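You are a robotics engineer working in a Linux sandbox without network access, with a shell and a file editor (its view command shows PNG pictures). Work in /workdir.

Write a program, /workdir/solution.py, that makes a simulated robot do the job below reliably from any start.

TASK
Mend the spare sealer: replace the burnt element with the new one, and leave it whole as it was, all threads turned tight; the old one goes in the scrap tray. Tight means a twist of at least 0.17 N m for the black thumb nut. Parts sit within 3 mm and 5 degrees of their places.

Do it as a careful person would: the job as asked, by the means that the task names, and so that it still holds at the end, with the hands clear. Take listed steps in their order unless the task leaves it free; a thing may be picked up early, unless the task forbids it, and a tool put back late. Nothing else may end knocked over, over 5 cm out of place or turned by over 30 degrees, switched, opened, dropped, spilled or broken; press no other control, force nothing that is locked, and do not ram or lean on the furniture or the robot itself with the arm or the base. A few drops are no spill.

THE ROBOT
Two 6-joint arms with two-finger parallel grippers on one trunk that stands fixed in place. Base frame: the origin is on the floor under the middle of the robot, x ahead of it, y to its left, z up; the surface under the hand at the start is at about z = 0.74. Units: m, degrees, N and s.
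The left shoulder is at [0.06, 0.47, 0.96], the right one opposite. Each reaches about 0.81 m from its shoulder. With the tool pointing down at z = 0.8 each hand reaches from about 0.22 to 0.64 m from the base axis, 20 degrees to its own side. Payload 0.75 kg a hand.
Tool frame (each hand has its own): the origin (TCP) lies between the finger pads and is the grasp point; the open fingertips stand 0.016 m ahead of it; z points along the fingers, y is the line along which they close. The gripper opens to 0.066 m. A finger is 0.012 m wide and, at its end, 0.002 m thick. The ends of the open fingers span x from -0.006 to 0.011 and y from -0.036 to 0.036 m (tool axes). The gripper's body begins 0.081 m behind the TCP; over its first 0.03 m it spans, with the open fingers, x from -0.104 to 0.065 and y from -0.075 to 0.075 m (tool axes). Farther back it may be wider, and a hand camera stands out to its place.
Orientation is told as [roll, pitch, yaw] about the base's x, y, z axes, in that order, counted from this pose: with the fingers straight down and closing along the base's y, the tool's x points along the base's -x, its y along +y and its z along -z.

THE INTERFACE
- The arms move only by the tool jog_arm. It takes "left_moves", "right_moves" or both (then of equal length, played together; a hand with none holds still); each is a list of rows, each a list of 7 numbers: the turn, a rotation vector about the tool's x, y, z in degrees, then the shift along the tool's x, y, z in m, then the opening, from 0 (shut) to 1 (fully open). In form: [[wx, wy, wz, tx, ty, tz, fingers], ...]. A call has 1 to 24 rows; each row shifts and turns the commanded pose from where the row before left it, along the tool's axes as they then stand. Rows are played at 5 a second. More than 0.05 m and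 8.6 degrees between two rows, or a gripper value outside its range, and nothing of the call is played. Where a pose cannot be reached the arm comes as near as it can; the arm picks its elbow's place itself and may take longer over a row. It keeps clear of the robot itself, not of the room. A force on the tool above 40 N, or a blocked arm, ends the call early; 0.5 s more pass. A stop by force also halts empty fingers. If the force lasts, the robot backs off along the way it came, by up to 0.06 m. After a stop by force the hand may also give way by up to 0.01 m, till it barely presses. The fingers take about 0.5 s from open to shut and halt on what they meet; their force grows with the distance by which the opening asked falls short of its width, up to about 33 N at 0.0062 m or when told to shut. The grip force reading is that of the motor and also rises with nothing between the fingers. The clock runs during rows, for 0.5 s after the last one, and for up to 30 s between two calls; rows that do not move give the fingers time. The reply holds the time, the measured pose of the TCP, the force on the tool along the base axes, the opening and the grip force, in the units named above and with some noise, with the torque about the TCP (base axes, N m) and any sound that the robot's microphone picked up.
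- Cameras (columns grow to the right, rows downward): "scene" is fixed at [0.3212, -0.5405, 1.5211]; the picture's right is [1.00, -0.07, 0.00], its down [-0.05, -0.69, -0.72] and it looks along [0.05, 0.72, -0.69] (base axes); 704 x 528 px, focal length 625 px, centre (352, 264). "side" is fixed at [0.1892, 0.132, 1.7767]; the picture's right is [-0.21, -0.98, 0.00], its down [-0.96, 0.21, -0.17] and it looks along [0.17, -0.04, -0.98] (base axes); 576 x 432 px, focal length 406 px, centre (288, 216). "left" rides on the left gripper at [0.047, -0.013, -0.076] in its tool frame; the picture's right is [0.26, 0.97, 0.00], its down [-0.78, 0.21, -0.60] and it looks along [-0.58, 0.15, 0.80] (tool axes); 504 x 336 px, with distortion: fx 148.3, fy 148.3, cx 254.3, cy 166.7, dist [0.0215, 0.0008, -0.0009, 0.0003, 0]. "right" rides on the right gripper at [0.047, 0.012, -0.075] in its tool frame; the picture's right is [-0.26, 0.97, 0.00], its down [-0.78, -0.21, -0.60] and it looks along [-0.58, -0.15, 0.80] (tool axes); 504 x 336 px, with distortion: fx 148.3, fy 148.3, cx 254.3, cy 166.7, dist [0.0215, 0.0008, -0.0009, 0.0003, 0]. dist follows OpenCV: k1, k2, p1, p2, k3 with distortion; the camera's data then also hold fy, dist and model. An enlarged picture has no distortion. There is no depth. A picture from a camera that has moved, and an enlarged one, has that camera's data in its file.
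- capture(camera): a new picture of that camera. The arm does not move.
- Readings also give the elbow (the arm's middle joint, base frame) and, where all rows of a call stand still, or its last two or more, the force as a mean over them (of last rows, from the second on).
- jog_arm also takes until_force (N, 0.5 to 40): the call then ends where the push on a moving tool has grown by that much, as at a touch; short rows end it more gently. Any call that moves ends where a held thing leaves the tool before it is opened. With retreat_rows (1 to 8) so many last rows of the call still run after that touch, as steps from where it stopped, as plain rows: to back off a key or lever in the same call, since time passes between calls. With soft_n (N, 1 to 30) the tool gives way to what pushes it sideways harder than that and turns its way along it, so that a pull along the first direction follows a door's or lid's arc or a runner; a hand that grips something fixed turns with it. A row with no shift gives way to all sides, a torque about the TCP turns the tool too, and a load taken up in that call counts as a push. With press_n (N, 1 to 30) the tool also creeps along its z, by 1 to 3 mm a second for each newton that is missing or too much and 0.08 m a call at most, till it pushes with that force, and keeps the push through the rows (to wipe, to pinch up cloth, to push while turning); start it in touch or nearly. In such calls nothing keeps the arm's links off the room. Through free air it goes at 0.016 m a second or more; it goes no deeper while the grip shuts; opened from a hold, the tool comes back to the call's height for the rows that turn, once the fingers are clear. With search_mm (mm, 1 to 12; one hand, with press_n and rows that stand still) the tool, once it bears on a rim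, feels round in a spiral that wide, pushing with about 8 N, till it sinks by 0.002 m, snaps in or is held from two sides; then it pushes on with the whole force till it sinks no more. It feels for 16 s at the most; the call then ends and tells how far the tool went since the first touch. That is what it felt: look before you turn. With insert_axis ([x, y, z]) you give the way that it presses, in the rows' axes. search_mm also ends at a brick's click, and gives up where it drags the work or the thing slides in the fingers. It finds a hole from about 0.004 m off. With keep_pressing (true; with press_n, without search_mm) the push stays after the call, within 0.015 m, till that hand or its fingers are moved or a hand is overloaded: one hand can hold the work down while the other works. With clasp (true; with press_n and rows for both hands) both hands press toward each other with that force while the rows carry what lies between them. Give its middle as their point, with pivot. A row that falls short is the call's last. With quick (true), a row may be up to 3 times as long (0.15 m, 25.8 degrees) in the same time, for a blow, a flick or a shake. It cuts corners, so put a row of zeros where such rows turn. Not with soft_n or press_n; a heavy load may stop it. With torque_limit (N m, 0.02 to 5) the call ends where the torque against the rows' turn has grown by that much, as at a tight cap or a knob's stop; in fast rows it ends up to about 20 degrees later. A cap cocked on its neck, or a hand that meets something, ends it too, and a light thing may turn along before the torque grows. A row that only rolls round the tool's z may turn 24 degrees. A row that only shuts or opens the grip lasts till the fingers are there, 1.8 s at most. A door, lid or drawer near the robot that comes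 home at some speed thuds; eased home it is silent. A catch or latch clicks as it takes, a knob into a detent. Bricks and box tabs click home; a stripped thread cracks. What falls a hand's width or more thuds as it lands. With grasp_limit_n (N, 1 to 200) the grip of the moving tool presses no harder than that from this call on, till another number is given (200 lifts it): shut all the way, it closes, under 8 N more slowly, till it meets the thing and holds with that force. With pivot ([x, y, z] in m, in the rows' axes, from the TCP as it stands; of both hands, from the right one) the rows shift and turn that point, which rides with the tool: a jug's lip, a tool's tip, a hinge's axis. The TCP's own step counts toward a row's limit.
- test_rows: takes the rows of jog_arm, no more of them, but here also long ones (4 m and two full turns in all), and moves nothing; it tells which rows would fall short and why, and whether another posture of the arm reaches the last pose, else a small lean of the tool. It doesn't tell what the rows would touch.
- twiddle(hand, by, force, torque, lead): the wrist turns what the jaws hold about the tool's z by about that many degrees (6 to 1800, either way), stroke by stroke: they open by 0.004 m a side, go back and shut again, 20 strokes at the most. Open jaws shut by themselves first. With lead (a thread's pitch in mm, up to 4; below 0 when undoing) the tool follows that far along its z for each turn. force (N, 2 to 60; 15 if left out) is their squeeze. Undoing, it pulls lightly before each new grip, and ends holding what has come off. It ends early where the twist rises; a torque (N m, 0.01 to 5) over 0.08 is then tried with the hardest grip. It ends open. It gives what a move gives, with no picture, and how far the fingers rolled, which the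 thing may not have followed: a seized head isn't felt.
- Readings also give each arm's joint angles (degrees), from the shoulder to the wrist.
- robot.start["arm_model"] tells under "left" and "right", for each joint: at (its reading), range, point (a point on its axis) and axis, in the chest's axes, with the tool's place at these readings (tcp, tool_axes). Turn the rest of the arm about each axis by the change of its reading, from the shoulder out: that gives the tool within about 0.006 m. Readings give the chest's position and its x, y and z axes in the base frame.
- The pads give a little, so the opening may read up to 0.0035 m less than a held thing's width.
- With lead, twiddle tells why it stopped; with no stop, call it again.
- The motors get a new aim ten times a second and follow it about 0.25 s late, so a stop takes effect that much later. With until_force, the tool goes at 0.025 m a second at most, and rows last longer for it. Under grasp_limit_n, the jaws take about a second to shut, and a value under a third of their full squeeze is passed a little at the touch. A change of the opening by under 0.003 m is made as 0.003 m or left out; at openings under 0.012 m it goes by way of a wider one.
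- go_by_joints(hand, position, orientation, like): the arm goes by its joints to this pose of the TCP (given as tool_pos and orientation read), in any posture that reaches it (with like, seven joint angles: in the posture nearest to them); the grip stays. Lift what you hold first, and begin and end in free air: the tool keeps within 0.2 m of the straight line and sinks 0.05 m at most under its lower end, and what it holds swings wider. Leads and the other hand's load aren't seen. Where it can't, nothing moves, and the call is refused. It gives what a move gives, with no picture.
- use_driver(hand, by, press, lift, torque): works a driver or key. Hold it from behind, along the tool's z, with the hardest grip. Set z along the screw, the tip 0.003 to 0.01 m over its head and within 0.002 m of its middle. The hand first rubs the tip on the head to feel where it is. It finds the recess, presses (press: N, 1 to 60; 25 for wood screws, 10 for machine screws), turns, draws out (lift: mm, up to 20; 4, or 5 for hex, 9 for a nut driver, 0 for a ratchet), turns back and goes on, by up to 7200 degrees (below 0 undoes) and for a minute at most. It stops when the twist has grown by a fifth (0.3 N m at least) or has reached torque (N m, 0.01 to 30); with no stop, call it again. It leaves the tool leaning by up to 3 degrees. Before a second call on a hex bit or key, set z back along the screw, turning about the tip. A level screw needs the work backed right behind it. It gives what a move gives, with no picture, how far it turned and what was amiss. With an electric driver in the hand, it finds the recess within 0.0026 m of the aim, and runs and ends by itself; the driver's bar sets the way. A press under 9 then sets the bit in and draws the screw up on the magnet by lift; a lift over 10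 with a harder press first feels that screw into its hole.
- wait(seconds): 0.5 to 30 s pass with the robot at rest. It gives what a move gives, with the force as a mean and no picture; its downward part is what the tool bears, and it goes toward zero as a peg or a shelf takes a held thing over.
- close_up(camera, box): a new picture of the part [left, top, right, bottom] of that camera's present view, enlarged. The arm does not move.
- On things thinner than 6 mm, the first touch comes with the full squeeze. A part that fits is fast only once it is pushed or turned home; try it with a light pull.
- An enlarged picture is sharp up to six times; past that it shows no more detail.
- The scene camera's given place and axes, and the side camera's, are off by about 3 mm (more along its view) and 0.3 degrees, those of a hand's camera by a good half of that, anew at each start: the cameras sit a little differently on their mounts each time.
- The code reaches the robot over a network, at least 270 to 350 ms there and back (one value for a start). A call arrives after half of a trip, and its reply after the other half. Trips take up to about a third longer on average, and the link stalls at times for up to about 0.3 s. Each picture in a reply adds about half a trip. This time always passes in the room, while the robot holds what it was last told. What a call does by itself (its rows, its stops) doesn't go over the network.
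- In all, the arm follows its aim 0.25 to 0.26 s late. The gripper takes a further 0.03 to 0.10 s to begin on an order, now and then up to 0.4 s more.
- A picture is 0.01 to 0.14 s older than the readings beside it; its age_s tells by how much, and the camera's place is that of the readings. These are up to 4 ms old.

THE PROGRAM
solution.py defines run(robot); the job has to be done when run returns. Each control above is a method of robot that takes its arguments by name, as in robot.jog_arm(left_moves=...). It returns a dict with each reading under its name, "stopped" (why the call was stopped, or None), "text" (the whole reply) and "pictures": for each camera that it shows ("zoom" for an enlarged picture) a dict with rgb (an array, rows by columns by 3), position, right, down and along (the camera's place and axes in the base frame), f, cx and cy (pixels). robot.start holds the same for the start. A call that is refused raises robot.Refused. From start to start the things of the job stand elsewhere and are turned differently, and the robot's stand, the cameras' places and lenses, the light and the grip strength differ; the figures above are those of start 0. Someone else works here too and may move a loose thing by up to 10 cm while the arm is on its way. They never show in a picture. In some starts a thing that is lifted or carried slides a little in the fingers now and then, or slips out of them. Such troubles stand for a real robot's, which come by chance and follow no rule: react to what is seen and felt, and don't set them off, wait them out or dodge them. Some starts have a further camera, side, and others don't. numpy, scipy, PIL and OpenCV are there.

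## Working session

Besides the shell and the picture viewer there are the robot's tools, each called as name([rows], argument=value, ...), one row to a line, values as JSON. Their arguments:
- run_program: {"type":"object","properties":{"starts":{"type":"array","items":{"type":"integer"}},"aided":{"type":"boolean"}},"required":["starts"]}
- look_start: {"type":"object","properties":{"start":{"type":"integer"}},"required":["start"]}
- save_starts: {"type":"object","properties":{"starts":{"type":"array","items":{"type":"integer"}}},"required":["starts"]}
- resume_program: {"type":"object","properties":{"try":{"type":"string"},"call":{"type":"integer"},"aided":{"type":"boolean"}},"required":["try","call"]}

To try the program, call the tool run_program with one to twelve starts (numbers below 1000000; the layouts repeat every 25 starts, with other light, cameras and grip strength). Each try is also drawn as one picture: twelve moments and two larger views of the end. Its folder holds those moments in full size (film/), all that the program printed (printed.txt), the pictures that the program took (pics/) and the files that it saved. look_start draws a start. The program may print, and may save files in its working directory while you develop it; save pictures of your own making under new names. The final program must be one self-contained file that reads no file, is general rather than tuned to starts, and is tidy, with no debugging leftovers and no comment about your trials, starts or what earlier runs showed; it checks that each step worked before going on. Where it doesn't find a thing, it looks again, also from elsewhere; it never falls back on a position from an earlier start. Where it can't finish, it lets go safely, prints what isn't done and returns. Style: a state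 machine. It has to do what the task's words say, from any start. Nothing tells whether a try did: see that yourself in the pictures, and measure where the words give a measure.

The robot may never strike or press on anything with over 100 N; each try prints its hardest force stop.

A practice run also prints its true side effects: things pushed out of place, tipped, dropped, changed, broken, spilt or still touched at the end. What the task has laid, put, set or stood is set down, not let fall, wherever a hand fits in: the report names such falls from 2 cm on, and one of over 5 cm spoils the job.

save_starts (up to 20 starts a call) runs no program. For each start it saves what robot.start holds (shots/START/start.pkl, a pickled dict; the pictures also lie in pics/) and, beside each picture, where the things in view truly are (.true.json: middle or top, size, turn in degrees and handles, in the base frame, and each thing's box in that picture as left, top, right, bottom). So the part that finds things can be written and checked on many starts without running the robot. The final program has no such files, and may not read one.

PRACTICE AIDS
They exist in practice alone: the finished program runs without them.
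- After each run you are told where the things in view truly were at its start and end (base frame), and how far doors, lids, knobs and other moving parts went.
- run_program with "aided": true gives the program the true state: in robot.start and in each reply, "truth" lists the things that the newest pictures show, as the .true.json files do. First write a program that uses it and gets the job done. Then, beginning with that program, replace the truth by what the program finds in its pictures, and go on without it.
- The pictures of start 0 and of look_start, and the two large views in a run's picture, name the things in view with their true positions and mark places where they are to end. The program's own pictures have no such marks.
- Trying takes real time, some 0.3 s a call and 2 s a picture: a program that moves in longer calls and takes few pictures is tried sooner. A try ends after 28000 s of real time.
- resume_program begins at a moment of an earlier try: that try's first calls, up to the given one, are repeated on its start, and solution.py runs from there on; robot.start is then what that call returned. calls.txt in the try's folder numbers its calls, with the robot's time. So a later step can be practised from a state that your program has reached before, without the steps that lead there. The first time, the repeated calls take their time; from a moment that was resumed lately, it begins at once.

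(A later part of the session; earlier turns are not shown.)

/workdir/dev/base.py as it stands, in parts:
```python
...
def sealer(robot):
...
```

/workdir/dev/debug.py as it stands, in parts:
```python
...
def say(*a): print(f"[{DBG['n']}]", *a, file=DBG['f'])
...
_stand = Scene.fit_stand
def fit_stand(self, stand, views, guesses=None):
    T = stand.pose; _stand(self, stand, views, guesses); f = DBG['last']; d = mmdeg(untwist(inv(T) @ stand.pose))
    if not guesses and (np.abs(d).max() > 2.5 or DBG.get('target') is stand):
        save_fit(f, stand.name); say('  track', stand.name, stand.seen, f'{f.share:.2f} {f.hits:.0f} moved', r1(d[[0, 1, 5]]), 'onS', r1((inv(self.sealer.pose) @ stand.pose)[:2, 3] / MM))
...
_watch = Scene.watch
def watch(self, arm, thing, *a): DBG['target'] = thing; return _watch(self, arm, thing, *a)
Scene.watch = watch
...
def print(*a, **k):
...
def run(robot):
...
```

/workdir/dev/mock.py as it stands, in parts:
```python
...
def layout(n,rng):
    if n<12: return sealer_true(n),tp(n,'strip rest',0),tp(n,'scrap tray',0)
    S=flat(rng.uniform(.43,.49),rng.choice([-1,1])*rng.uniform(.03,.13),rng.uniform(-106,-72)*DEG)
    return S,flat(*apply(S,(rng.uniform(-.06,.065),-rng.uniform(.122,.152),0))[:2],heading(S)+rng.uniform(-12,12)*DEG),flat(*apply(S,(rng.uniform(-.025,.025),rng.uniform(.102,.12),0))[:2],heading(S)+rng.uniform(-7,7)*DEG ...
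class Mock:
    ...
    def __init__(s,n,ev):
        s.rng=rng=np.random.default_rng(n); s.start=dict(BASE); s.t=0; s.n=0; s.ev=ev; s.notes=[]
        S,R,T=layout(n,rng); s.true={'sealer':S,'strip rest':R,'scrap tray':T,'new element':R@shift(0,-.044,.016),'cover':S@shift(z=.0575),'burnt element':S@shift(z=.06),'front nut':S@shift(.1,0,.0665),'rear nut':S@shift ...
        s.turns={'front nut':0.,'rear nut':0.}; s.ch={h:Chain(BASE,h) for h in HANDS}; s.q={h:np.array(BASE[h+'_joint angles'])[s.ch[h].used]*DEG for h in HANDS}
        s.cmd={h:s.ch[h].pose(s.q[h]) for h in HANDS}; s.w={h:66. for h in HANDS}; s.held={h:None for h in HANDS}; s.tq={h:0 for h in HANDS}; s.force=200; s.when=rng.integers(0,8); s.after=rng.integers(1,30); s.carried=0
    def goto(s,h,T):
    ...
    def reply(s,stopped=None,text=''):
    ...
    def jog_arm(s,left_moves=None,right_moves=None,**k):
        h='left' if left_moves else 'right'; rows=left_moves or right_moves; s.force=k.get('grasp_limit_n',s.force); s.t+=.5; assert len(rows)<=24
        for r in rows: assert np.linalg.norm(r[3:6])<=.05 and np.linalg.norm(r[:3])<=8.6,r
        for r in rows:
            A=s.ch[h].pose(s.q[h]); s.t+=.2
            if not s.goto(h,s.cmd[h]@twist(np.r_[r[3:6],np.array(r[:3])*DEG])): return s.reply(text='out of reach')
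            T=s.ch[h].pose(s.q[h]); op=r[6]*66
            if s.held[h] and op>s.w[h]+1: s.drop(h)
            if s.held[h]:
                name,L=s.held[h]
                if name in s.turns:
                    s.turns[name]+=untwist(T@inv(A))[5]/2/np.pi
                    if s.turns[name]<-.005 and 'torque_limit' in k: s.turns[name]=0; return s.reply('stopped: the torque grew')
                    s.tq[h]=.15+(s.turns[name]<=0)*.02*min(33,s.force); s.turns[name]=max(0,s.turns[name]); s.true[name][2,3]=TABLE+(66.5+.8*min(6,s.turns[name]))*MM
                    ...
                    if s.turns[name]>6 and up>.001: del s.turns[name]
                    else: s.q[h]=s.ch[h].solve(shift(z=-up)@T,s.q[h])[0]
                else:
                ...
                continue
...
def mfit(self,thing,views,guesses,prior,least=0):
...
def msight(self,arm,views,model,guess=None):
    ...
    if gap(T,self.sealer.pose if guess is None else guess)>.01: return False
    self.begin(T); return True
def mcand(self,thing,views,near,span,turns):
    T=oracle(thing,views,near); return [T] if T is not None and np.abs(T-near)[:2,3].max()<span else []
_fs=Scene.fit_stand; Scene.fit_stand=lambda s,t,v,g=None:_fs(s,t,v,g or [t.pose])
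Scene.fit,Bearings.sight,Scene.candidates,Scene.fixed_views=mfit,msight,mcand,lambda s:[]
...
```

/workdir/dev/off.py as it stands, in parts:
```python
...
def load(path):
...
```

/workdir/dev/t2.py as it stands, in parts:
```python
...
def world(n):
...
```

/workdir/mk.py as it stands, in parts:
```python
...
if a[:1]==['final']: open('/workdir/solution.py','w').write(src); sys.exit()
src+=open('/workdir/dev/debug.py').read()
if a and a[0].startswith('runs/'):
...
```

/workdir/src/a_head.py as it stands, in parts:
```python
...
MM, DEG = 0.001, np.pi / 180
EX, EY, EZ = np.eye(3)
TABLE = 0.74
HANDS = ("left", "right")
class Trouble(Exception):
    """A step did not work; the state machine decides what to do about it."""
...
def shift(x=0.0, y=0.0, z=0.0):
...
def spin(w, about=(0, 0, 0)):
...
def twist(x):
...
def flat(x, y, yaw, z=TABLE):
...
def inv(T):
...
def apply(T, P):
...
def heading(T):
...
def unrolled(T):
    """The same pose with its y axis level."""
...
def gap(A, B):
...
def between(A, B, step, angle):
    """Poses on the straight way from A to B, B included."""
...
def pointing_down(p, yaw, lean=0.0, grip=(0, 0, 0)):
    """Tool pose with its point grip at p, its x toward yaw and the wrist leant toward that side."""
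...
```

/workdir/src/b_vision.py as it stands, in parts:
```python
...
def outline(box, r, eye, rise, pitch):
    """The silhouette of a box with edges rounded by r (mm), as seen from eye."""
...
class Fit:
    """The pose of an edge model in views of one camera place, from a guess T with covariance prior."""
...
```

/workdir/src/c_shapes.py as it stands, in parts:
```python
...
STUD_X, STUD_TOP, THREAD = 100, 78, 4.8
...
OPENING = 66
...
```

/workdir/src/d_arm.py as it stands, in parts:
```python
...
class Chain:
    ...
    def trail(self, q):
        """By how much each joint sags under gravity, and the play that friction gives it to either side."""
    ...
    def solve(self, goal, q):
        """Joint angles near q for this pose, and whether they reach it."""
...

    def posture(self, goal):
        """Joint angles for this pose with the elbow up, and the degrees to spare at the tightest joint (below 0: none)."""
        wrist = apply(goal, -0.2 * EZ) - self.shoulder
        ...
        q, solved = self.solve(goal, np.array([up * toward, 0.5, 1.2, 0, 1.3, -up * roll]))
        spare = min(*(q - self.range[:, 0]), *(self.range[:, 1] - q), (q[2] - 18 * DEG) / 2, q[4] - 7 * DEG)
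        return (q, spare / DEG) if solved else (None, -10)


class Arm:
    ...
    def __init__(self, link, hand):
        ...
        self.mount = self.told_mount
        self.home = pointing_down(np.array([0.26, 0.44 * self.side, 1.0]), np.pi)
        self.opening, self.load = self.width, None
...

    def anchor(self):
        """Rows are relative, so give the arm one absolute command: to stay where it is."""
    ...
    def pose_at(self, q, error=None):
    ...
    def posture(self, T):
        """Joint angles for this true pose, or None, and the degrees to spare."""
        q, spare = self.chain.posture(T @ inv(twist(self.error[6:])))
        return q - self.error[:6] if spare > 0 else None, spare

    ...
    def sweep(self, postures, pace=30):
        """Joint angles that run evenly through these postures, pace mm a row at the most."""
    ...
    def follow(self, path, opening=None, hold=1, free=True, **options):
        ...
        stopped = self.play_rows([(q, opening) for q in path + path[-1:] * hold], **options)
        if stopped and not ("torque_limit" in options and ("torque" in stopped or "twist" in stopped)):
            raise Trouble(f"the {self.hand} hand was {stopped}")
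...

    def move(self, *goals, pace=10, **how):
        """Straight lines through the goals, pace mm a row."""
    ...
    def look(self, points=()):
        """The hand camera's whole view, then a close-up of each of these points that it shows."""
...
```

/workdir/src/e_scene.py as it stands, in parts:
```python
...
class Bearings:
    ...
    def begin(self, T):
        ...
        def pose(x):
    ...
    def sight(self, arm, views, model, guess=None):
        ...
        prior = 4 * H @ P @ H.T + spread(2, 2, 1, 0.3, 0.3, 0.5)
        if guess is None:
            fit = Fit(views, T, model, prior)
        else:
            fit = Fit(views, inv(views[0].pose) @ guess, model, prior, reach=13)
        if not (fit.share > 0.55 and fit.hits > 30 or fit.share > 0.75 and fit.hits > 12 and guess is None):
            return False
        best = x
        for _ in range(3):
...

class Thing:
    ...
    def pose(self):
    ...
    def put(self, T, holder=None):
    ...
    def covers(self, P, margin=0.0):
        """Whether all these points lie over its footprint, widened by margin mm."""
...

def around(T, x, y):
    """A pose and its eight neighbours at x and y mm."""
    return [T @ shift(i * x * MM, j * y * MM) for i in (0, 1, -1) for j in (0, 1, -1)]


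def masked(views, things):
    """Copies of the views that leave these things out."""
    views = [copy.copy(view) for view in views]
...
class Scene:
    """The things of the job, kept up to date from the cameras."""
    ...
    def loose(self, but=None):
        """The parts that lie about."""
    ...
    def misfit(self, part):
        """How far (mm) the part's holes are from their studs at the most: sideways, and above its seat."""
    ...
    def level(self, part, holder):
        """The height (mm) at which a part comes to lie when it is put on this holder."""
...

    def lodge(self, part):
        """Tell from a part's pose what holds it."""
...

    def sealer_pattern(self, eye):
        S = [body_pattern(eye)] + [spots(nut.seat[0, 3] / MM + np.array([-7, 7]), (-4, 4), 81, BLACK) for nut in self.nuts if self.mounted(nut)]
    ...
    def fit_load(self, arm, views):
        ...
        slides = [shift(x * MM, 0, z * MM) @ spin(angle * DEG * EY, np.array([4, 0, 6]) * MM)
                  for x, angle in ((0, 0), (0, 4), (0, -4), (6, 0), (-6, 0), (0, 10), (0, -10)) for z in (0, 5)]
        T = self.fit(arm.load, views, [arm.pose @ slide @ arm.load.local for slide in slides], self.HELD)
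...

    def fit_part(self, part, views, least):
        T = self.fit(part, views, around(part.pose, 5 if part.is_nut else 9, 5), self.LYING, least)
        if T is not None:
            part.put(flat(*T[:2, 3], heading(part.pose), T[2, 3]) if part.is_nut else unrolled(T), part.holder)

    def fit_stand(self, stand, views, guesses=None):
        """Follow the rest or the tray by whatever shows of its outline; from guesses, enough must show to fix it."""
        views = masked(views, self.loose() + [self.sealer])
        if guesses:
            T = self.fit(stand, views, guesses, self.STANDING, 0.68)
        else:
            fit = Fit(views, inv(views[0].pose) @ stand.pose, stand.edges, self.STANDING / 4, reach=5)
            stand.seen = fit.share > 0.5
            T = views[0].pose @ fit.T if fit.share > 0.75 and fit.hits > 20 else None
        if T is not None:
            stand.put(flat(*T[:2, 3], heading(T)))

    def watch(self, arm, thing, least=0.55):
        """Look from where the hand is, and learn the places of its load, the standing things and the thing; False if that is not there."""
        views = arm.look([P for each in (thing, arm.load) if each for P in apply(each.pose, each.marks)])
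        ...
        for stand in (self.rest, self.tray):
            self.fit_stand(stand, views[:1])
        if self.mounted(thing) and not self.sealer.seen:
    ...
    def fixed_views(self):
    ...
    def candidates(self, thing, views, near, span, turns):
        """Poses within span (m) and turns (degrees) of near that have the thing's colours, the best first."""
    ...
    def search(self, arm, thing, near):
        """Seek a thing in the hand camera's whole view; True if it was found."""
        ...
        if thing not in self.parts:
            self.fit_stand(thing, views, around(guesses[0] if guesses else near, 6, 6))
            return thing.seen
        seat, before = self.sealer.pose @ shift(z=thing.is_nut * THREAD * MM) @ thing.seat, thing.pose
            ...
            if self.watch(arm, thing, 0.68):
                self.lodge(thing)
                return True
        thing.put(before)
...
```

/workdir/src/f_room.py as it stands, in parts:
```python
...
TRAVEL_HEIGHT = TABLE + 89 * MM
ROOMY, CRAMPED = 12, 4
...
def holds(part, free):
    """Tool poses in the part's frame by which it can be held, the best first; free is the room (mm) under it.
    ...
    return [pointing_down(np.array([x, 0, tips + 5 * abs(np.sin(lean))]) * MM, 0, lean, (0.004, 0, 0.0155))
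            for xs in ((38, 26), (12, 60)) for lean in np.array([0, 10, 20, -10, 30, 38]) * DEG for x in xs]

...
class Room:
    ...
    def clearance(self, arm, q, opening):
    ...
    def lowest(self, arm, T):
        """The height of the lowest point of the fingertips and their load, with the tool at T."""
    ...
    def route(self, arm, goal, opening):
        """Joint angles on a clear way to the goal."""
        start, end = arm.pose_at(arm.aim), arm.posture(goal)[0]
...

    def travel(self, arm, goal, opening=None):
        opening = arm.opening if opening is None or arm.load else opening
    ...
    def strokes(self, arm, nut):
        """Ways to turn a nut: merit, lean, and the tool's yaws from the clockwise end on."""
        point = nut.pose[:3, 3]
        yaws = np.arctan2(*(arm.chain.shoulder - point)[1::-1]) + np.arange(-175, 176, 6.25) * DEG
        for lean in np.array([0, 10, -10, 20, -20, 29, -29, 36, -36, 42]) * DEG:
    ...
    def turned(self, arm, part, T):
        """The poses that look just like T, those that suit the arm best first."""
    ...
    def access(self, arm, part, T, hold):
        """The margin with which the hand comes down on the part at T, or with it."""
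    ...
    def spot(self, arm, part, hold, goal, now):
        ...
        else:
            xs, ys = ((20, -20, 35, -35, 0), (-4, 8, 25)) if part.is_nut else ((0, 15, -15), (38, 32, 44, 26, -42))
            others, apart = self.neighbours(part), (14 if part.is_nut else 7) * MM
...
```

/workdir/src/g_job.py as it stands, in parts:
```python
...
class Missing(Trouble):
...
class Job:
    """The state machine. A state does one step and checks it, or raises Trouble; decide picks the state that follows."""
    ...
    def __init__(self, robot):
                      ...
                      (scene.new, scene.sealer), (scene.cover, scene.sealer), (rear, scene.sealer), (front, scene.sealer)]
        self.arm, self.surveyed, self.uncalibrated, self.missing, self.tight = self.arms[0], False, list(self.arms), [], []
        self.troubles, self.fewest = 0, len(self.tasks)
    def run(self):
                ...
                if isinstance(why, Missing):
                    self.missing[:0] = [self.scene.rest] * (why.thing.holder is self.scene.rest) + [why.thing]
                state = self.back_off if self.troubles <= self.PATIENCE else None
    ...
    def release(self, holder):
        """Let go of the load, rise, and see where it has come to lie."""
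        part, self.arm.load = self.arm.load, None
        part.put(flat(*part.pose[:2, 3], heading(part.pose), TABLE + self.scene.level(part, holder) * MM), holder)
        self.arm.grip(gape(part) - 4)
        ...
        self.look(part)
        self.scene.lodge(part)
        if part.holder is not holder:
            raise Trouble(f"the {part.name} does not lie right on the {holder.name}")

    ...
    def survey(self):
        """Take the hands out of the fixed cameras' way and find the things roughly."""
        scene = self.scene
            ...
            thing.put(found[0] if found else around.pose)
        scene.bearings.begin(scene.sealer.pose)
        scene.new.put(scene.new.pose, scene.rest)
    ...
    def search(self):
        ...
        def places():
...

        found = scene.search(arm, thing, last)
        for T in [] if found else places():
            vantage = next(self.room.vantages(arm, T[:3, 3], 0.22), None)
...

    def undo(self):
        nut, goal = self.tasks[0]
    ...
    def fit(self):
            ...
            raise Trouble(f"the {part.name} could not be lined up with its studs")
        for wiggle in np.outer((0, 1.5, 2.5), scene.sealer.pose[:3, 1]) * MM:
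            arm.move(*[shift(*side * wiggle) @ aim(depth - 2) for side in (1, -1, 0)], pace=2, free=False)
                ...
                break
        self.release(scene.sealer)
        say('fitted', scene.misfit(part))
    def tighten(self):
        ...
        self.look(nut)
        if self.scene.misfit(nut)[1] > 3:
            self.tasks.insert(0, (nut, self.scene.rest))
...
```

```bash
cd /workdir && cat > /tmp/e.py <<'E'
from dev.ed import *
with Ed(D) as e:
    e.rep('''    def posture(self, goal):
        """Joint angles for this pose with the elbow up, and the degrees to spare at the tightest joint (below 0: none)."""''',
'''    def posture(self, goal, offsets):
        """Joint readings for this pose with the elbow up, and the degrees to spare at the tightest joint (below 0: none)."""''')
    e.rep('''        spare = min(*(q - self.range[:, 0]), *(self.range[:, 1] - q), (q[2] - 18 * DEG) / 2, q[4] - 7 * DEG)
        return (q, spare / DEG) if solved else (None, -10)''',
'''        told = q - offsets + self.trail(q)[0]
        spare = min(*(told - self.range[:, 0]), *(self.range[:, 1] - told), (told[2] - 17 * DEG) / 2, told[4] - 7 * DEG)
        return (q - offsets if spare > 0 else None, spare / DEG) if solved else (None, -10)''')
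    e.rep('''        q, spare = self.chain.posture(T @ inv(twist(self.error[6:])))
        return q - self.error[:6] if spare > 0 else None, spare''','''        return self.chain.posture(T @ inv(twist(self.error[6:])), self.error[:6])''')
    e.rep("np.array([0.26, 0.44 * self.side, 1.0])","np.array([0.22, 0.52 * self.side, 1.0])")
    e.rep('''("torque" in stopped or "twist" in stopped))''','''"torque" in stopped)''')
with Ed(E) as e:
    e.rep('''def around(T, x, y):
    """A pose and its eight neighbours at x and y mm."""
    return [T @ shift(i * x * MM, j * y * MM) for i in (0, 1, -1) for j in (0, 1, -1)]''',
'''def around(T, x, y):
    """A pose and its eight neighbours at x and y mm."""
    return [T @ shift(i * x * MM, j * y * MM) for i in (0, 1, -1) for j in (0, 1, -1)]


def levelled(T, z):
    return flat(*T[:2, 3], heading(T), z)''')
    e.rep('''        if guess is None:
            fit = Fit(views, T, model, prior)
        else:
            fit = Fit(views, inv(views[0].pose) @ guess, model, prior, reach=13)
        if not (fit.share > 0.55 and fit.hits > 30 or fit.share > 0.75 and fit.hits > 12 and guess is None):
            return False
''','''        fit = Fit(views, T, model, prior) if guess is None else None
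        if not (fit and (fit.share > 0.55 and fit.hits > 30 or fit.share > 0.75 and fit.hits > 12)):
            fit = Fit(views, T if guess is None else inv(views[0].pose) @ guess, model, prior, reach=13)
            if fit.share < 0.55 or fit.hits < 30:
                return False
''')
    e.cut('    def lodge(self, part):','    def sealer_pattern','''    def support(self, part):
        """Tell from a part's pose what holds it."""
        aside, high = self.misfit(part)
        holders = ((self.sealer, aside < 5 and high < (THREAD + 4 if part.is_nut else 4)),
                   (self.rest, self.rest.covers(part.pose[:3, 3]) and part.pose[2, 3] < TABLE + 22 * MM),
                   (self.tray, self.tray.covers(apply(part.pose, part.corners), 2) and part.pose[2, 3] < TABLE + 15 * MM))
        return next((holder for holder, holds in holders if holds), None)

''')
    e.rep('''for x, angle in ((0, 0), (0, 4), (0, -4), (6, 0), (-6, 0), (0, 10), (0, -10)) for z in (0, 5)]''',
'''for x, angle in ((0, 0), (0, 4), (0, -4), (7, 0), (-7, 0), (0, 10), (0, -10), (16, 0), (-16, 0)) for z in (0, 5)]''')
    e.cut('    def fit_part(self','    def watch(self','''    def fit_part(self, part, views, least):
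        guesses = around(part.pose, 5, 5) if part.is_nut else around(part.pose, 9, 5) + around(part.pose, 18, 5)[3:]
        if part.holder in (self.rest, self.tray):
            guesses.insert(0, levelled(part.pose, TABLE + self.level(part, part.holder) * MM))
        T = self.fit(part, views, guesses, self.LYING, least)
        if T is not None:
            part.put(flat(*T[:2, 3], heading(part.pose), T[2, 3]) if part.is_nut else unrolled(T), part.holder)

    def fit_stand(self, stand, views, guesses):
        """Follow the rest or the tray by whatever shows of its outline."""
        views, stand.seen = masked(views, self.loose() + [self.sealer]), False
        for guess in guesses:
            fit = Fit(views, inv(views[0].pose) @ guess, stand.edges, self.STANDING / 4, reach=5)
            stand.seen |= fit.share > (0.5 if guess is guesses[0] else 0.75)
            if fit.share > 0.75 and fit.hits > 20:
                stand.put(levelled(views[0].pose @ fit.T, TABLE))
                break

''')
    e.rep('''            self.fit_stand(stand, views[:1])''','''            self.fit_stand(stand, views[:1], around(stand.pose, 8, 8) if stand is thing else [stand.pose])''')
    e.rep('''            self.fit_stand(thing, views, around(guesses[0] if guesses else near, 6, 6))
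            return thing.seen''','''            guesses = around(guesses[0] if guesses else near, 6, 6)
            T = self.fit(thing, masked(views, self.loose() + [self.sealer]), guesses, self.STANDING, 0.68)
            thing.put(thing.pose if T is None else levelled(T, TABLE))
            return thing.seen''')
    e.rep('''                self.lodge(thing)
''','''                thing.put(thing.pose, self.support(thing))
''')
with Ed(F) as e:
    e.cut('''        """Joint angles on a clear way to the goal."""''','    def travel(self','''        """Joint angles on a clear way to the goal: the direct one, or one by stops that are drawn ever farther from it."""
        start, end = arm.pose_at(arm.aim), arm.posture(goal)[0]
        if end is None:
            raise Trouble(f"the {arm.hand} hand cannot reach there")
        floor = min(self.lowest(arm, start), self.lowest(arm, goal), TRAVEL_HEIGHT) - 4 * MM
        ends = [(T, min(ROOMY * MM, self.clearance(arm, q, opening)) - 3 * MM) for T, q in ((start, arm.aim), (goal, end))]

        def clear(q):
            T = arm.pose_at(q)
            needed = min(2 * ROOMY * MM, *[room + 0.1 * gap(T, there) for there, room in ends])
            return T[0, 3] > 0.18 and self.lowest(arm, T) > floor and self.clearance(arm, q, opening) > needed

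        line, chance = [start] + between(start, goal, 0.05, 1), np.random.default_rng(0)
        trees, stop = ([[arm.aim]], [[end]]), end
        for width in np.minimum(np.arange(10, 400) / 60, 1):
            if stop is not None and clear(stop):
                nearest = [tree[:1] + sorted(tree[1:], key=lambda way: np.linalg.norm(way[-1] - stop))[:2] for tree in trees]
                ways = [next((way + [stop] for way in tree if all(map(clear, arm.sweep([way[-1], stop], 20)))), None) for tree in nearest]
                if all(ways):
                    return arm.sweep(ways[0] + ways[1][-2::-1])
                for tree, way in zip(trees, ways):
                    tree += [way] if way else []
            T, (x, y, z, yaw) = chance.choice(line), width * chance.uniform((-0.12, -0.15, 0, -1), (0.1, 0, 0.15, 1))
            stop, spare = arm.posture(shift(x, y, z) @ spin(yaw * EZ, T[:3, 3]) @ T)
            stop = stop if spare > 5 else None
        raise Trouble(f"there is no clear way for the {arm.hand} hand")

''')
    e.rep('''        point = nut.pose[:3, 3]
''','''        point = (self.sealer.pose @ nut.seat)[:3, 3]
''')
    e.rep("for xs in ((38, 26), (12, 60))","for xs in ((38, 26, 50), (60, 12))")
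with Ed(G) as e:
    e.rep("= self.arms[0], False, list(self.arms), [], []","= self.arms[1], False, list(self.arms), [], []")
    e.rep('''[self.scene.rest] * (why.thing.holder is self.scene.rest) + [why.thing]''','''[stand for stand in (self.scene.rest, self.scene.tray) if why.thing.holder is stand] + [why.thing]''')
    e.rep('''        part.put(flat(*part.pose[:2, 3], heading(part.pose), TABLE + self.scene.level(part, holder) * MM), holder)''','''        part.put(levelled(part.pose, TABLE + self.scene.level(part, holder) * MM), holder)''')
    e.rep('''        self.scene.lodge(part)
        if part.holder is not holder:
            raise Trouble(f"the {part.name} does not lie right on the {holder.name}")''','''        if self.scene.support(part) is not holder:
            raise Missing(part, f"lying right on the {holder.name}")''')
    e.cut('''        """Take the hands out of the fixed''','''        scene.bearings.begin(''','''        """Find the things roughly in the fixed cameras (on a second try in the hands' too), and draw the hands back."""
        scene = self.scene
        views = scene.fixed_views() + [view for arm in self.arms if self.troubles for view in arm.look()]
        for arm in self.arms:
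            arm.anchor()
            _, y, z = arm.pose[:3, 3]
            arm.move(pointing_down(np.array([0.25, y, min(z + 0.02, 1.12)]), np.pi), pace=25)
        scene.sealer.put(flat(0.45, 0, -np.pi / 2))
        for thing, beside in ((scene.sealer, scene.sealer), (scene.rest, scene.sealer), (scene.tray, scene.sealer), (scene.new, scene.rest)):
            found = scene.candidates(thing, views, beside.pose, 0.12 if thing is scene.new else 0.28, 40)
            if thing is scene.sealer and not found:
                raise Trouble("no camera shows the sealer")
            thing.put(found[0] if found else beside.pose)
''')
    e.cut('''        found = scene.search(arm, thing, last)
''','    def undo(self)','''        for T in places():
            vantages = list(self.room.vantages(arm, T[:3, 3], 0.22))
            if vantages:
                self.room.travel(arm, vantages[self.troubles // 2 % len(vantages)], OPENING)
            if scene.search(arm, thing, T):
                self.missing.pop(0)
                return
        raise Trouble(f"the {thing.name} is not to be found")

''')
    e.cut('''        for wiggle in np.outer(''','''        self.release(scene.sealer)''','''        low = aim(depth - 2)
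        for radius in np.array([0, 1.2, 2.4]) * MM:
            circle = [shift(radius * np.cos(a), radius * np.sin(a)) @ low for a in np.arange(8 * (radius > 0)) * np.pi / 4]
            arm.move(*circle, low, pace=2, free=False)
            self.look(scene.sealer)
            aside, high = scene.misfit(part)
            say('fit', aside, high)
            if aside > 6 or not depth + 2.5 < high < depth + 10:
                break
        if aside > 6 or high > (depth + 3 if part.is_nut else 10):
            raise Trouble(f"the {part.name} did not go onto its studs")
''')
    e.rep('''        if self.scene.misfit(nut)[1] > 3:''','''        if self.scene.misfit(nut)[1] > 3.5 and turns < 5:''')
with Ed('/workdir/dev/debug.py') as e:
    e.rep("def fit_stand(self, stand, views, guesses=None):","def fit_stand(self, stand, views, guesses):")
    e.rep("if not guesses and (np.abs","if (np.abs")
with Ed('/workdir/dev/mock.py') as e:
    e.rep("_fs=Scene.fit_stand; Scene.fit_stand=lambda s,t,v,g=None:_fs(s,t,v,g or [t.pose])","""def mstand(s,t,v,g):
    T=mfit(s,t,v,g,0)
    if T is not None: t.put(T)
Scene.fit_stand=mstand""")
    e.rep("S=flat(rng.uniform(.43,.49),rng.choice([-1,1])*rng.uniform(.03,.13),rng.uniform(-106,-72)*DEG)","S=flat(rng.uniform(.42,.49),rng.choice([-1,1])*rng.uniform(.03,.15),rng.uniform(-106,-70)*DEG)")
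    e.rep("""        s.cmd={h:s.ch[h].pose(s.q[h]) for h in HANDS}; s.w""","""        s.err={h:rng.normal(size=6)*np.array([1,.5,.7,2.7,1.5,1.6])*DEG for h in HANDS}
        for h,y in zip(HANDS,(.17,-.17)): s.q[h]=s.ch[h].posture(pointing_down(np.array([.33,S[1,3]+y,1.07]),np.pi),np.zeros(6))[0]
        s.cmd={h:s.ch[h].pose(s.q[h]) for h in HANDS}; s.w""")
    e.rep("s.after=rng.integers(1,30); s.carried=0","s.after=rng.integers(1,30); s.carried=0; s.start.update(s.reply())")
    e.rep("A=s.ch[h].pose(s.q[h]); s.t+=.2","A=s.ch[h].pose(s.q[h]+s.err[h]); s.t+=.2")
    e.rep("T=s.ch[h].pose(s.q[h]); op=r[6]*66","T=s.ch[h].pose(s.q[h]+s.err[h]); op=r[6]*66")
    e.rep("s.ch[h].solve(shift(z=-up)@T,s.q[h])[0]","s.ch[h].solve(shift(z=-up)@T,s.q[h])[0]-s.err[h]")
    e.rep("    self.begin(T); return True","    arm.error=np.r_[M.err[arm.hand],np.zeros(6)]; self.begin(T); return True")
E
PYTHONPATH=. python /tmp/e.py && python - <<'E'
exec(open('/workdir/dev/t2.py').read())
J=world(0); a=J.arms[0]
q=a.posture(pointing_down(np.array([.5,.1,.78]),np.pi,.3))[0]; print(q/DEG,a.chain.trail(q)[0]/DEG)
E
(timeout 560 python dev/mock.py 0:12 > /tmp/m1 & timeout 560 python dev/mock.py 12:30 > /tmp/m2; wait; cat /tmp/m1 /tmp/m2)
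```

```text
[ 44.2  49.2  68.7 -15.4  50.7  52.7] [ 0.  -1.4 -0.5 -0.1 -0.1  0. ]
0 OK 1085s cpu 21 | 
1 OK 1139s cpu 21 | 
2 OK 1105s cpu 22 | 
3 OK 1086s cpu 31 | 
4 OK 1114s cpu 20 | 
5 OK 1091s cpu 24 | 
6 OK 1094s cpu 19 | 
7 OK 1091s cpu 23 | 
8 OK 1118s cpu 22 | 
9 OK 1069s cpu 20 | 
10 OK 1110s cpu 21 | 
11 OK 1111s cpu 20 | 
12 OK 1110s cpu 23 | 
13 OK 1103s cpu 20 | 
14 OK 1091s cpu 21 | 
15 OK 1132s cpu 23 | 
16 OK 1120s cpu 24 | 
17 OK 1118s cpu 20 | 
18 OK 1109s cpu 21 | 
19 OK 1094s cpu 21 | 
20 OK 1255s cpu 23 | 
21 OK 1093s cpu 20 | 
22 OK 1080s cpu 23 | 
23 OK 1133s cpu 22 | 
24 FAIL [443.1  99. ]-88 [304.5  83. ]-79 [557.6 124.1]-83 518s cpu 11 | take: no hand can bring the cover to the strip rest
25 OK 1095s cpu 22 | 
26 OK 1101s cpu 22 | 
27 OK 1165s cpu 21 | 
28 OK 1072s cpu 19 | 
29 FAIL [423.5  92.3]-96 [306.6 149.7]-99 [525.9  86.7]-100 510s cpu 12 | take: no hand can bring the cover to the strip rest
```

```bash
cd /workdir && grep -n '!!' runs/021_start3/dbg.txt | cut -c1-400; cat > /tmp/h.py <<'E'
exec(open('/workdir/dev/t2.py').read())
for n in range(12):
    log,fits,J=pickle.load(open(f'runs/021_start{n}/log.pkl','rb'))
    Q=np.array([j[2] for j in J])/DEG; C=np.array([j[3] for j in J])/DEG
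    print(n,Q.max(0),C.max(0),Q.min(0))
E
python /tmp/h.py; cat > /tmp/h.py <<'E'
__name__='x'
exec(open('/workdir/dev/mock.py').read())
for n in map(int,sys.argv[1:]):
    M=Mock(n,None); M.job=J=Job(M); J.PATIENCE=0; J.run(); S=J.scene; R=J.room
    print([(p.name,p.local[:3,3]/MM) for p in S.parts],[M.err[h]/DEG for h in HANDS])
    part,goal=J.tasks[0]
    for a in J.arms:
        print([round(max(R.access(a,part,T,h) for T in R.turned(a,part,part.pose))) for h in holds(part,9)])
        print([round(max(R.access(a,part,T,h) for y in (38,26) for x in (0,15,-15) for T in R.turned(a,part,goal.pose@shift(x*MM,y*MM,.016)))) for h in holds(part,9)])
E
python /tmp/h.py 24 29
```

```text
409:[737]   !! stopped in row 3 (left hand): the torque grew by the amount asked; the commanded pose is now the measured one ['stopped in row 3 (left hand): the torque grew by the amount asked; the commanded pose is now the measured one']
413:[744]   !! stopped in row 3 (left hand): the torque grew by the amount asked; the commanded pose is now the measured one ['stopped in row 3 (left hand): the torque grew by the amount asked; the commanded pose is now the measured one']
497:[888]   !! None ['right hand out of reach, approached as far as the arm can: row 3 (row 3: joint 2 at its end (1 is at the shoulder); short by 0.004 m and 1.0 degrees)']
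523:[940]   !! stopped in row 9 (right hand): the torque grew by the amount asked; the commanded pose is now the measured one ['stopped in row 9 (right hand): the torque grew by the amount asked; the commanded pose is now the measured one']
527:[947]   !! stopped in row 3 (right hand): the torque grew by the amount asked; the commanded pose is now the measured one ['stopped in row 3 (right hand): the torque grew by the amount asked; the commanded pose is now the measured one']
0 [ 73.   63.4 129.3  39.5 116.5 155.3] [ 72.9  62.4 129.2  39.3 117.5 155.6] [   7.7  -29.1   28.2  -39.2   20.1 -115.7]
1 [ 72.4  65.4 129.1  72.   97.7 164. ] [ 72.2  64.8 128.8  72.2  98.  164.5] [   8.3  -29.3   26.8  -45.5   27.2 -121.2]
2 [ 71.3  65.4 129.3  23.3 107.4 101.6] [ 71.2  64.3 129.   23.2 109.3 101.7] [  7.3 -29.4  24.8 -21.   42.3 -89.8]
3 [ 64.4  69.4 129.6  34.7 105.4 129.2] [ 64.5  72.8 129.1  34.8 106.1 129.3] [  6.2 -29.6  15.8 -24.4  32.5 -89.2]
4 [ 59.7  63.  129.4  44.5  88.8 132. ] [ 59.7  62.3 128.8  44.9  89.1 132.3] [   7.8  -29.6   29.2  -15.2   35.1 -102.9]
5 [ 63.   64.1 129.2  29.4 108.5 118.6] [ 63.3  62.7 128.9  29.5 108.8 118.6] [  8.4 -29.3  26.  -25.6  28.4 -92.7]
6 [ 64.7  65.5 129.3  71.  106.4 145.8] [ 64.7  65.  129.1  71.3 107.  145.9] [   7.8  -29.6   26.3  -43.2   20.  -115.9]
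7 [ 70.4  63.5 129.    9.2 104.8  93.4] [ 70.5  62.6 128.8   9.2 104.6  93.6] [  8.3 -29.3  30.9 -24.2  49.4 -91.6]
8 [  8.7 -28.8 129.    0.   80.2   8.5] [  8.5 -29.  128.9  -0.1  80.3   8.4] [  8.5 -29.2 128.8  -0.   80.1   8.4]
9 [ 76.9  65.  128.9  51.3 114.8  99.5] [ 77.   64.1 128.8  51.5 114.8 100. ] [   7.5  -29.3   27.5  -37.9   21.2 -146.5]
10 [ 71.9  65.1 129.4  36.1 111.3  82.4] [ 72.1  64.3 129.2  36.1 111.6  82.2] [   8.6  -29.1   27.5  -37.3   35.4 -128.3]
11 [ 65.   64.  129.5  37.4  98.9 162.1] [ 65.3  63.  129.   37.9  99.6 162.2] [  8.3 -29.8  27.9 -23.1  37.2 -89.4]
take: no hand can bring the cover to the strip rest
Not done: cover to the strip rest
Not done: burnt element to the scrap tray
Not done: new element to the sealer
Not done: cover to the sealer
Not done: rear nut to the sealer
Not done: front nut to the sealer
[('cover', array([ 0. ,  0. , 57.5])), ('burnt element', array([ 0.,  0., 60.])), ('new element', array([  0., -44.,  16.])), ('front nut', array([20. , -4.1,  5. ])), ('rear nut', array([-19.9,  25.1,   5. ]))] [array([-1.1, -0.1,  0.6,  1.8, -1. ,  2.8]), array([ 0.4, -0.5,  0. , -2.2,  0.7, -2.1])]
[51, 51, 41, 33, 44, 23, 17, 29, 6, 50, 51, 50, 1, 11, 0, -14, -3, -24, 34, 51, 17, 51, 4, 38, 51, 40, -4, 23, -33, 2]
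[8, 15, 8, 16, 20, 14, 23, 16, 19, 11, 16, 7, 10, 12, 1, 1, 6, 1, 13, 14, 11, 14, 10, 14, 14, 19, 13, 10, 18, 1]
[-40, -44, -37, -29, -32, -25, -20, -21, 14, -50, -46, -48, 26, 20, 31, 30, 23, 37, -33, -49, -22, -37, 21, -25, -45, -42, 35, 11, 40, 14]
[5, 6, 1, 16, 20, 14, 23, 16, 19, -10, 1, -1, 17, 15, 16, 11, 10, 9, 11, -1, 11, 12, 10, 14, 5, 11, 13, 17, 18, 9]
take: no hand can bring the cover to the strip rest
Not done: cover to the strip rest
Not done: burnt element to the scrap tray
Not done: new element to the sealer
Not done: cover to the sealer
Not done: rear nut to the sealer
Not done: front nut to the sealer
[('cover', array([ 0. ,  0. , 57.5])), ('burnt element', array([ 0.,  0., 60.])), ('new element', array([  0., -44.,  16.])), ('front nut', array([20., -4.,  5.])), ('rear nut', array([-19.9,  25. ,   5. ]))] [array([-0.4, -0.4, -1.2, -6. ,  0.1, -1.3]), array([-0.8, -0.3,  0.3,  1.5,  1. ,  1.5])]
[51, 51, 42, 33, 44, 26, 17, 29, 6, 51, 51, 51, 1, 11, 0, -13, -2, -23, 38, 51, 20, 51, 4, 38, 51, 47, -3, 23, -32, 2]
[18, 23, 13, 24, 20, 20, 24, 16, 24, 16, 21, 9, 17, 15, 17, 11, 10, 10, 13, 6, 11, 12, 10, 15, 14, 10, 13, 15, 14, 10]
[-33, -37, -28, -20, -24, 9, 29, 22, 35, -43, -39, -41, 35, 29, 41, 30, 23, 37, -25, -42, 19, -28, 40, 9, -38, -34, 46, 23, 43, 14]
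[-26, -31, -22, 1, -1, 1, 24, 16, 22, -38, -34, -36, 17, 15, 17, 11, 10, 10, -8, -36, 7, -22, 10, 15, -32, -28, 13, 15, 18, 10]
```

```bash
cd /workdir && cat > /tmp/e.py <<'E'
from dev.ed import *
with Ed(D) as e:
    e.rep('''        told = q - offsets + self.trail(q)[0]
        spare = min(*(told - self.range[:, 0]), *(self.range[:, 1] - told), (told[2] - 17 * DEG) / 2, told[4] - 7 * DEG)
        return (q - offsets if spare > 0 else None, spare / DEG) if solved else (None, -10)''','''        q -= offsets
        spare = min(*(q - self.range[:, 0]), *(self.range[:, 1] - q), (q[2] - 18 * DEG) / 2, q[4] - 7 * DEG) / DEG if solved else -10
        return q if spare > 0 else None, spare''')
with Ed(F) as e:
    e.rep("(-4, 8, 25)","(-4, 8, 14)")
E
PYTHONPATH=. python /tmp/e.py; (Q=1 timeout 570 python dev/mock.py 24 29 30:52 > /tmp/m1 & Q=1 timeout 570 python dev/mock.py 52:76 > /tmp/m2; wait; cat /tmp/m1 /tmp/m2)
```

```text
24 FAIL [443.1  99. ]-88 [304.5  83. ]-79 [557.6 124.1]-83 514s cpu 10 | take: no hand can bring the cover to the strip restTraceback (most recent call last):
  File "/workdir/dev/mock.py", line 105, in <module>
    M=Mock(n,os.environ.get('EV')); t=time.time(); out=io.StringIO(); lay=' '.join(f'{M.true[k][:2,3]/MM}{heading(M.true[k])/DEG:.0f}' for k in('sealer','strip rest','scrap tray'))
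  File "/workdir/dev/mock.py", line 18, in __init__
    s.cmd={h:s.ch[h].pose(s.q[h]) for h in HANDS}; s.w={h:66. for h in HANDS}; s.held={h:None for h in HANDS}; s.tq={h:0 for h in HANDS}; s.force=200; s.when=rng.integers(0,8); s.after=rng.integers(1,30); s.carried=0; s.start.update(s.reply())
             ~~~~~~~~~~~~^^^^^^^^
  File "<string>", line 35, in pose
  File "<string>", line 28, in links
TypeError: unsupported operand type(s) for -: 'NoneType' and 'float'
```

```bash
cd /workdir && cat > /tmp/e.py <<'E'
from dev.ed import *
with Ed(F) as e:
    e.rep("((0, 15, -15), (38, 32, 44, 26, -42))","((0, 15, -15, 30, -30), (38, 32, 44, 26, 49, -42))")
with Ed('/workdir/dev/mock.py') as e:
    e.rep("S[1,3]+y,1.07]","S[1,3]+y,1.03+.25*y]")
E
PYTHONPATH=. python /tmp/e.py; (Q=1 timeout 570 python dev/mock.py 24 76:98 > /tmp/m1 & Q=1 timeout 570 python dev/mock.py 52:76 > /tmp/m2; wait; cat /tmp/m1 /tmp/m2)
```

```text
Traceback (most recent call last):
  File "/workdir/dev/mock.py", line 105, in <module>
    M=Mock(n,os.environ.get('EV')); t=time.time(); out=io.StringIO(); lay=' '.join(f'{M.true[k][:2,3]/MM}{heading(M.true[k])/DEG:.0f}' for k in('sealer','strip rest','scrap tray'))
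  File "/workdir/dev/mock.py", line 18, in __init__
    s.cmd={h:s.ch[h].pose(s.q[h]) for h in HANDS}; s.w={h:66. for h in HANDS}; s.held={h:None for h in HANDS}; s.tq={h:0 for h in HANDS}; s.force=200; s.when=rng.integers(0,8); s.after=rng.integers(1,30); s.carried=0; s.start.update(s.reply())
             ~~~~~~~~~~~~^^^^^^^^
  File "<string>", line 35, in pose
  File "<string>", line 28, in links
TypeError: unsupported operand type(s) for -: 'NoneType' and 'float'
```

```bash
cd /workdir && sed -i 's/S\[1,3\]+y,1.03/.6*S[1,3]+y,1.03/' dev/mock.py && (Q=1 EV=slip timeout 400 python dev/mock.py 100:112 > /tmp/m1 & Q=1 EV=move timeout 400 python dev/mock.py 120:132 > /tmp/m2; wait; cat /tmp/m1 /tmp/m2); ./mk.py
```

```text
(no output)
```

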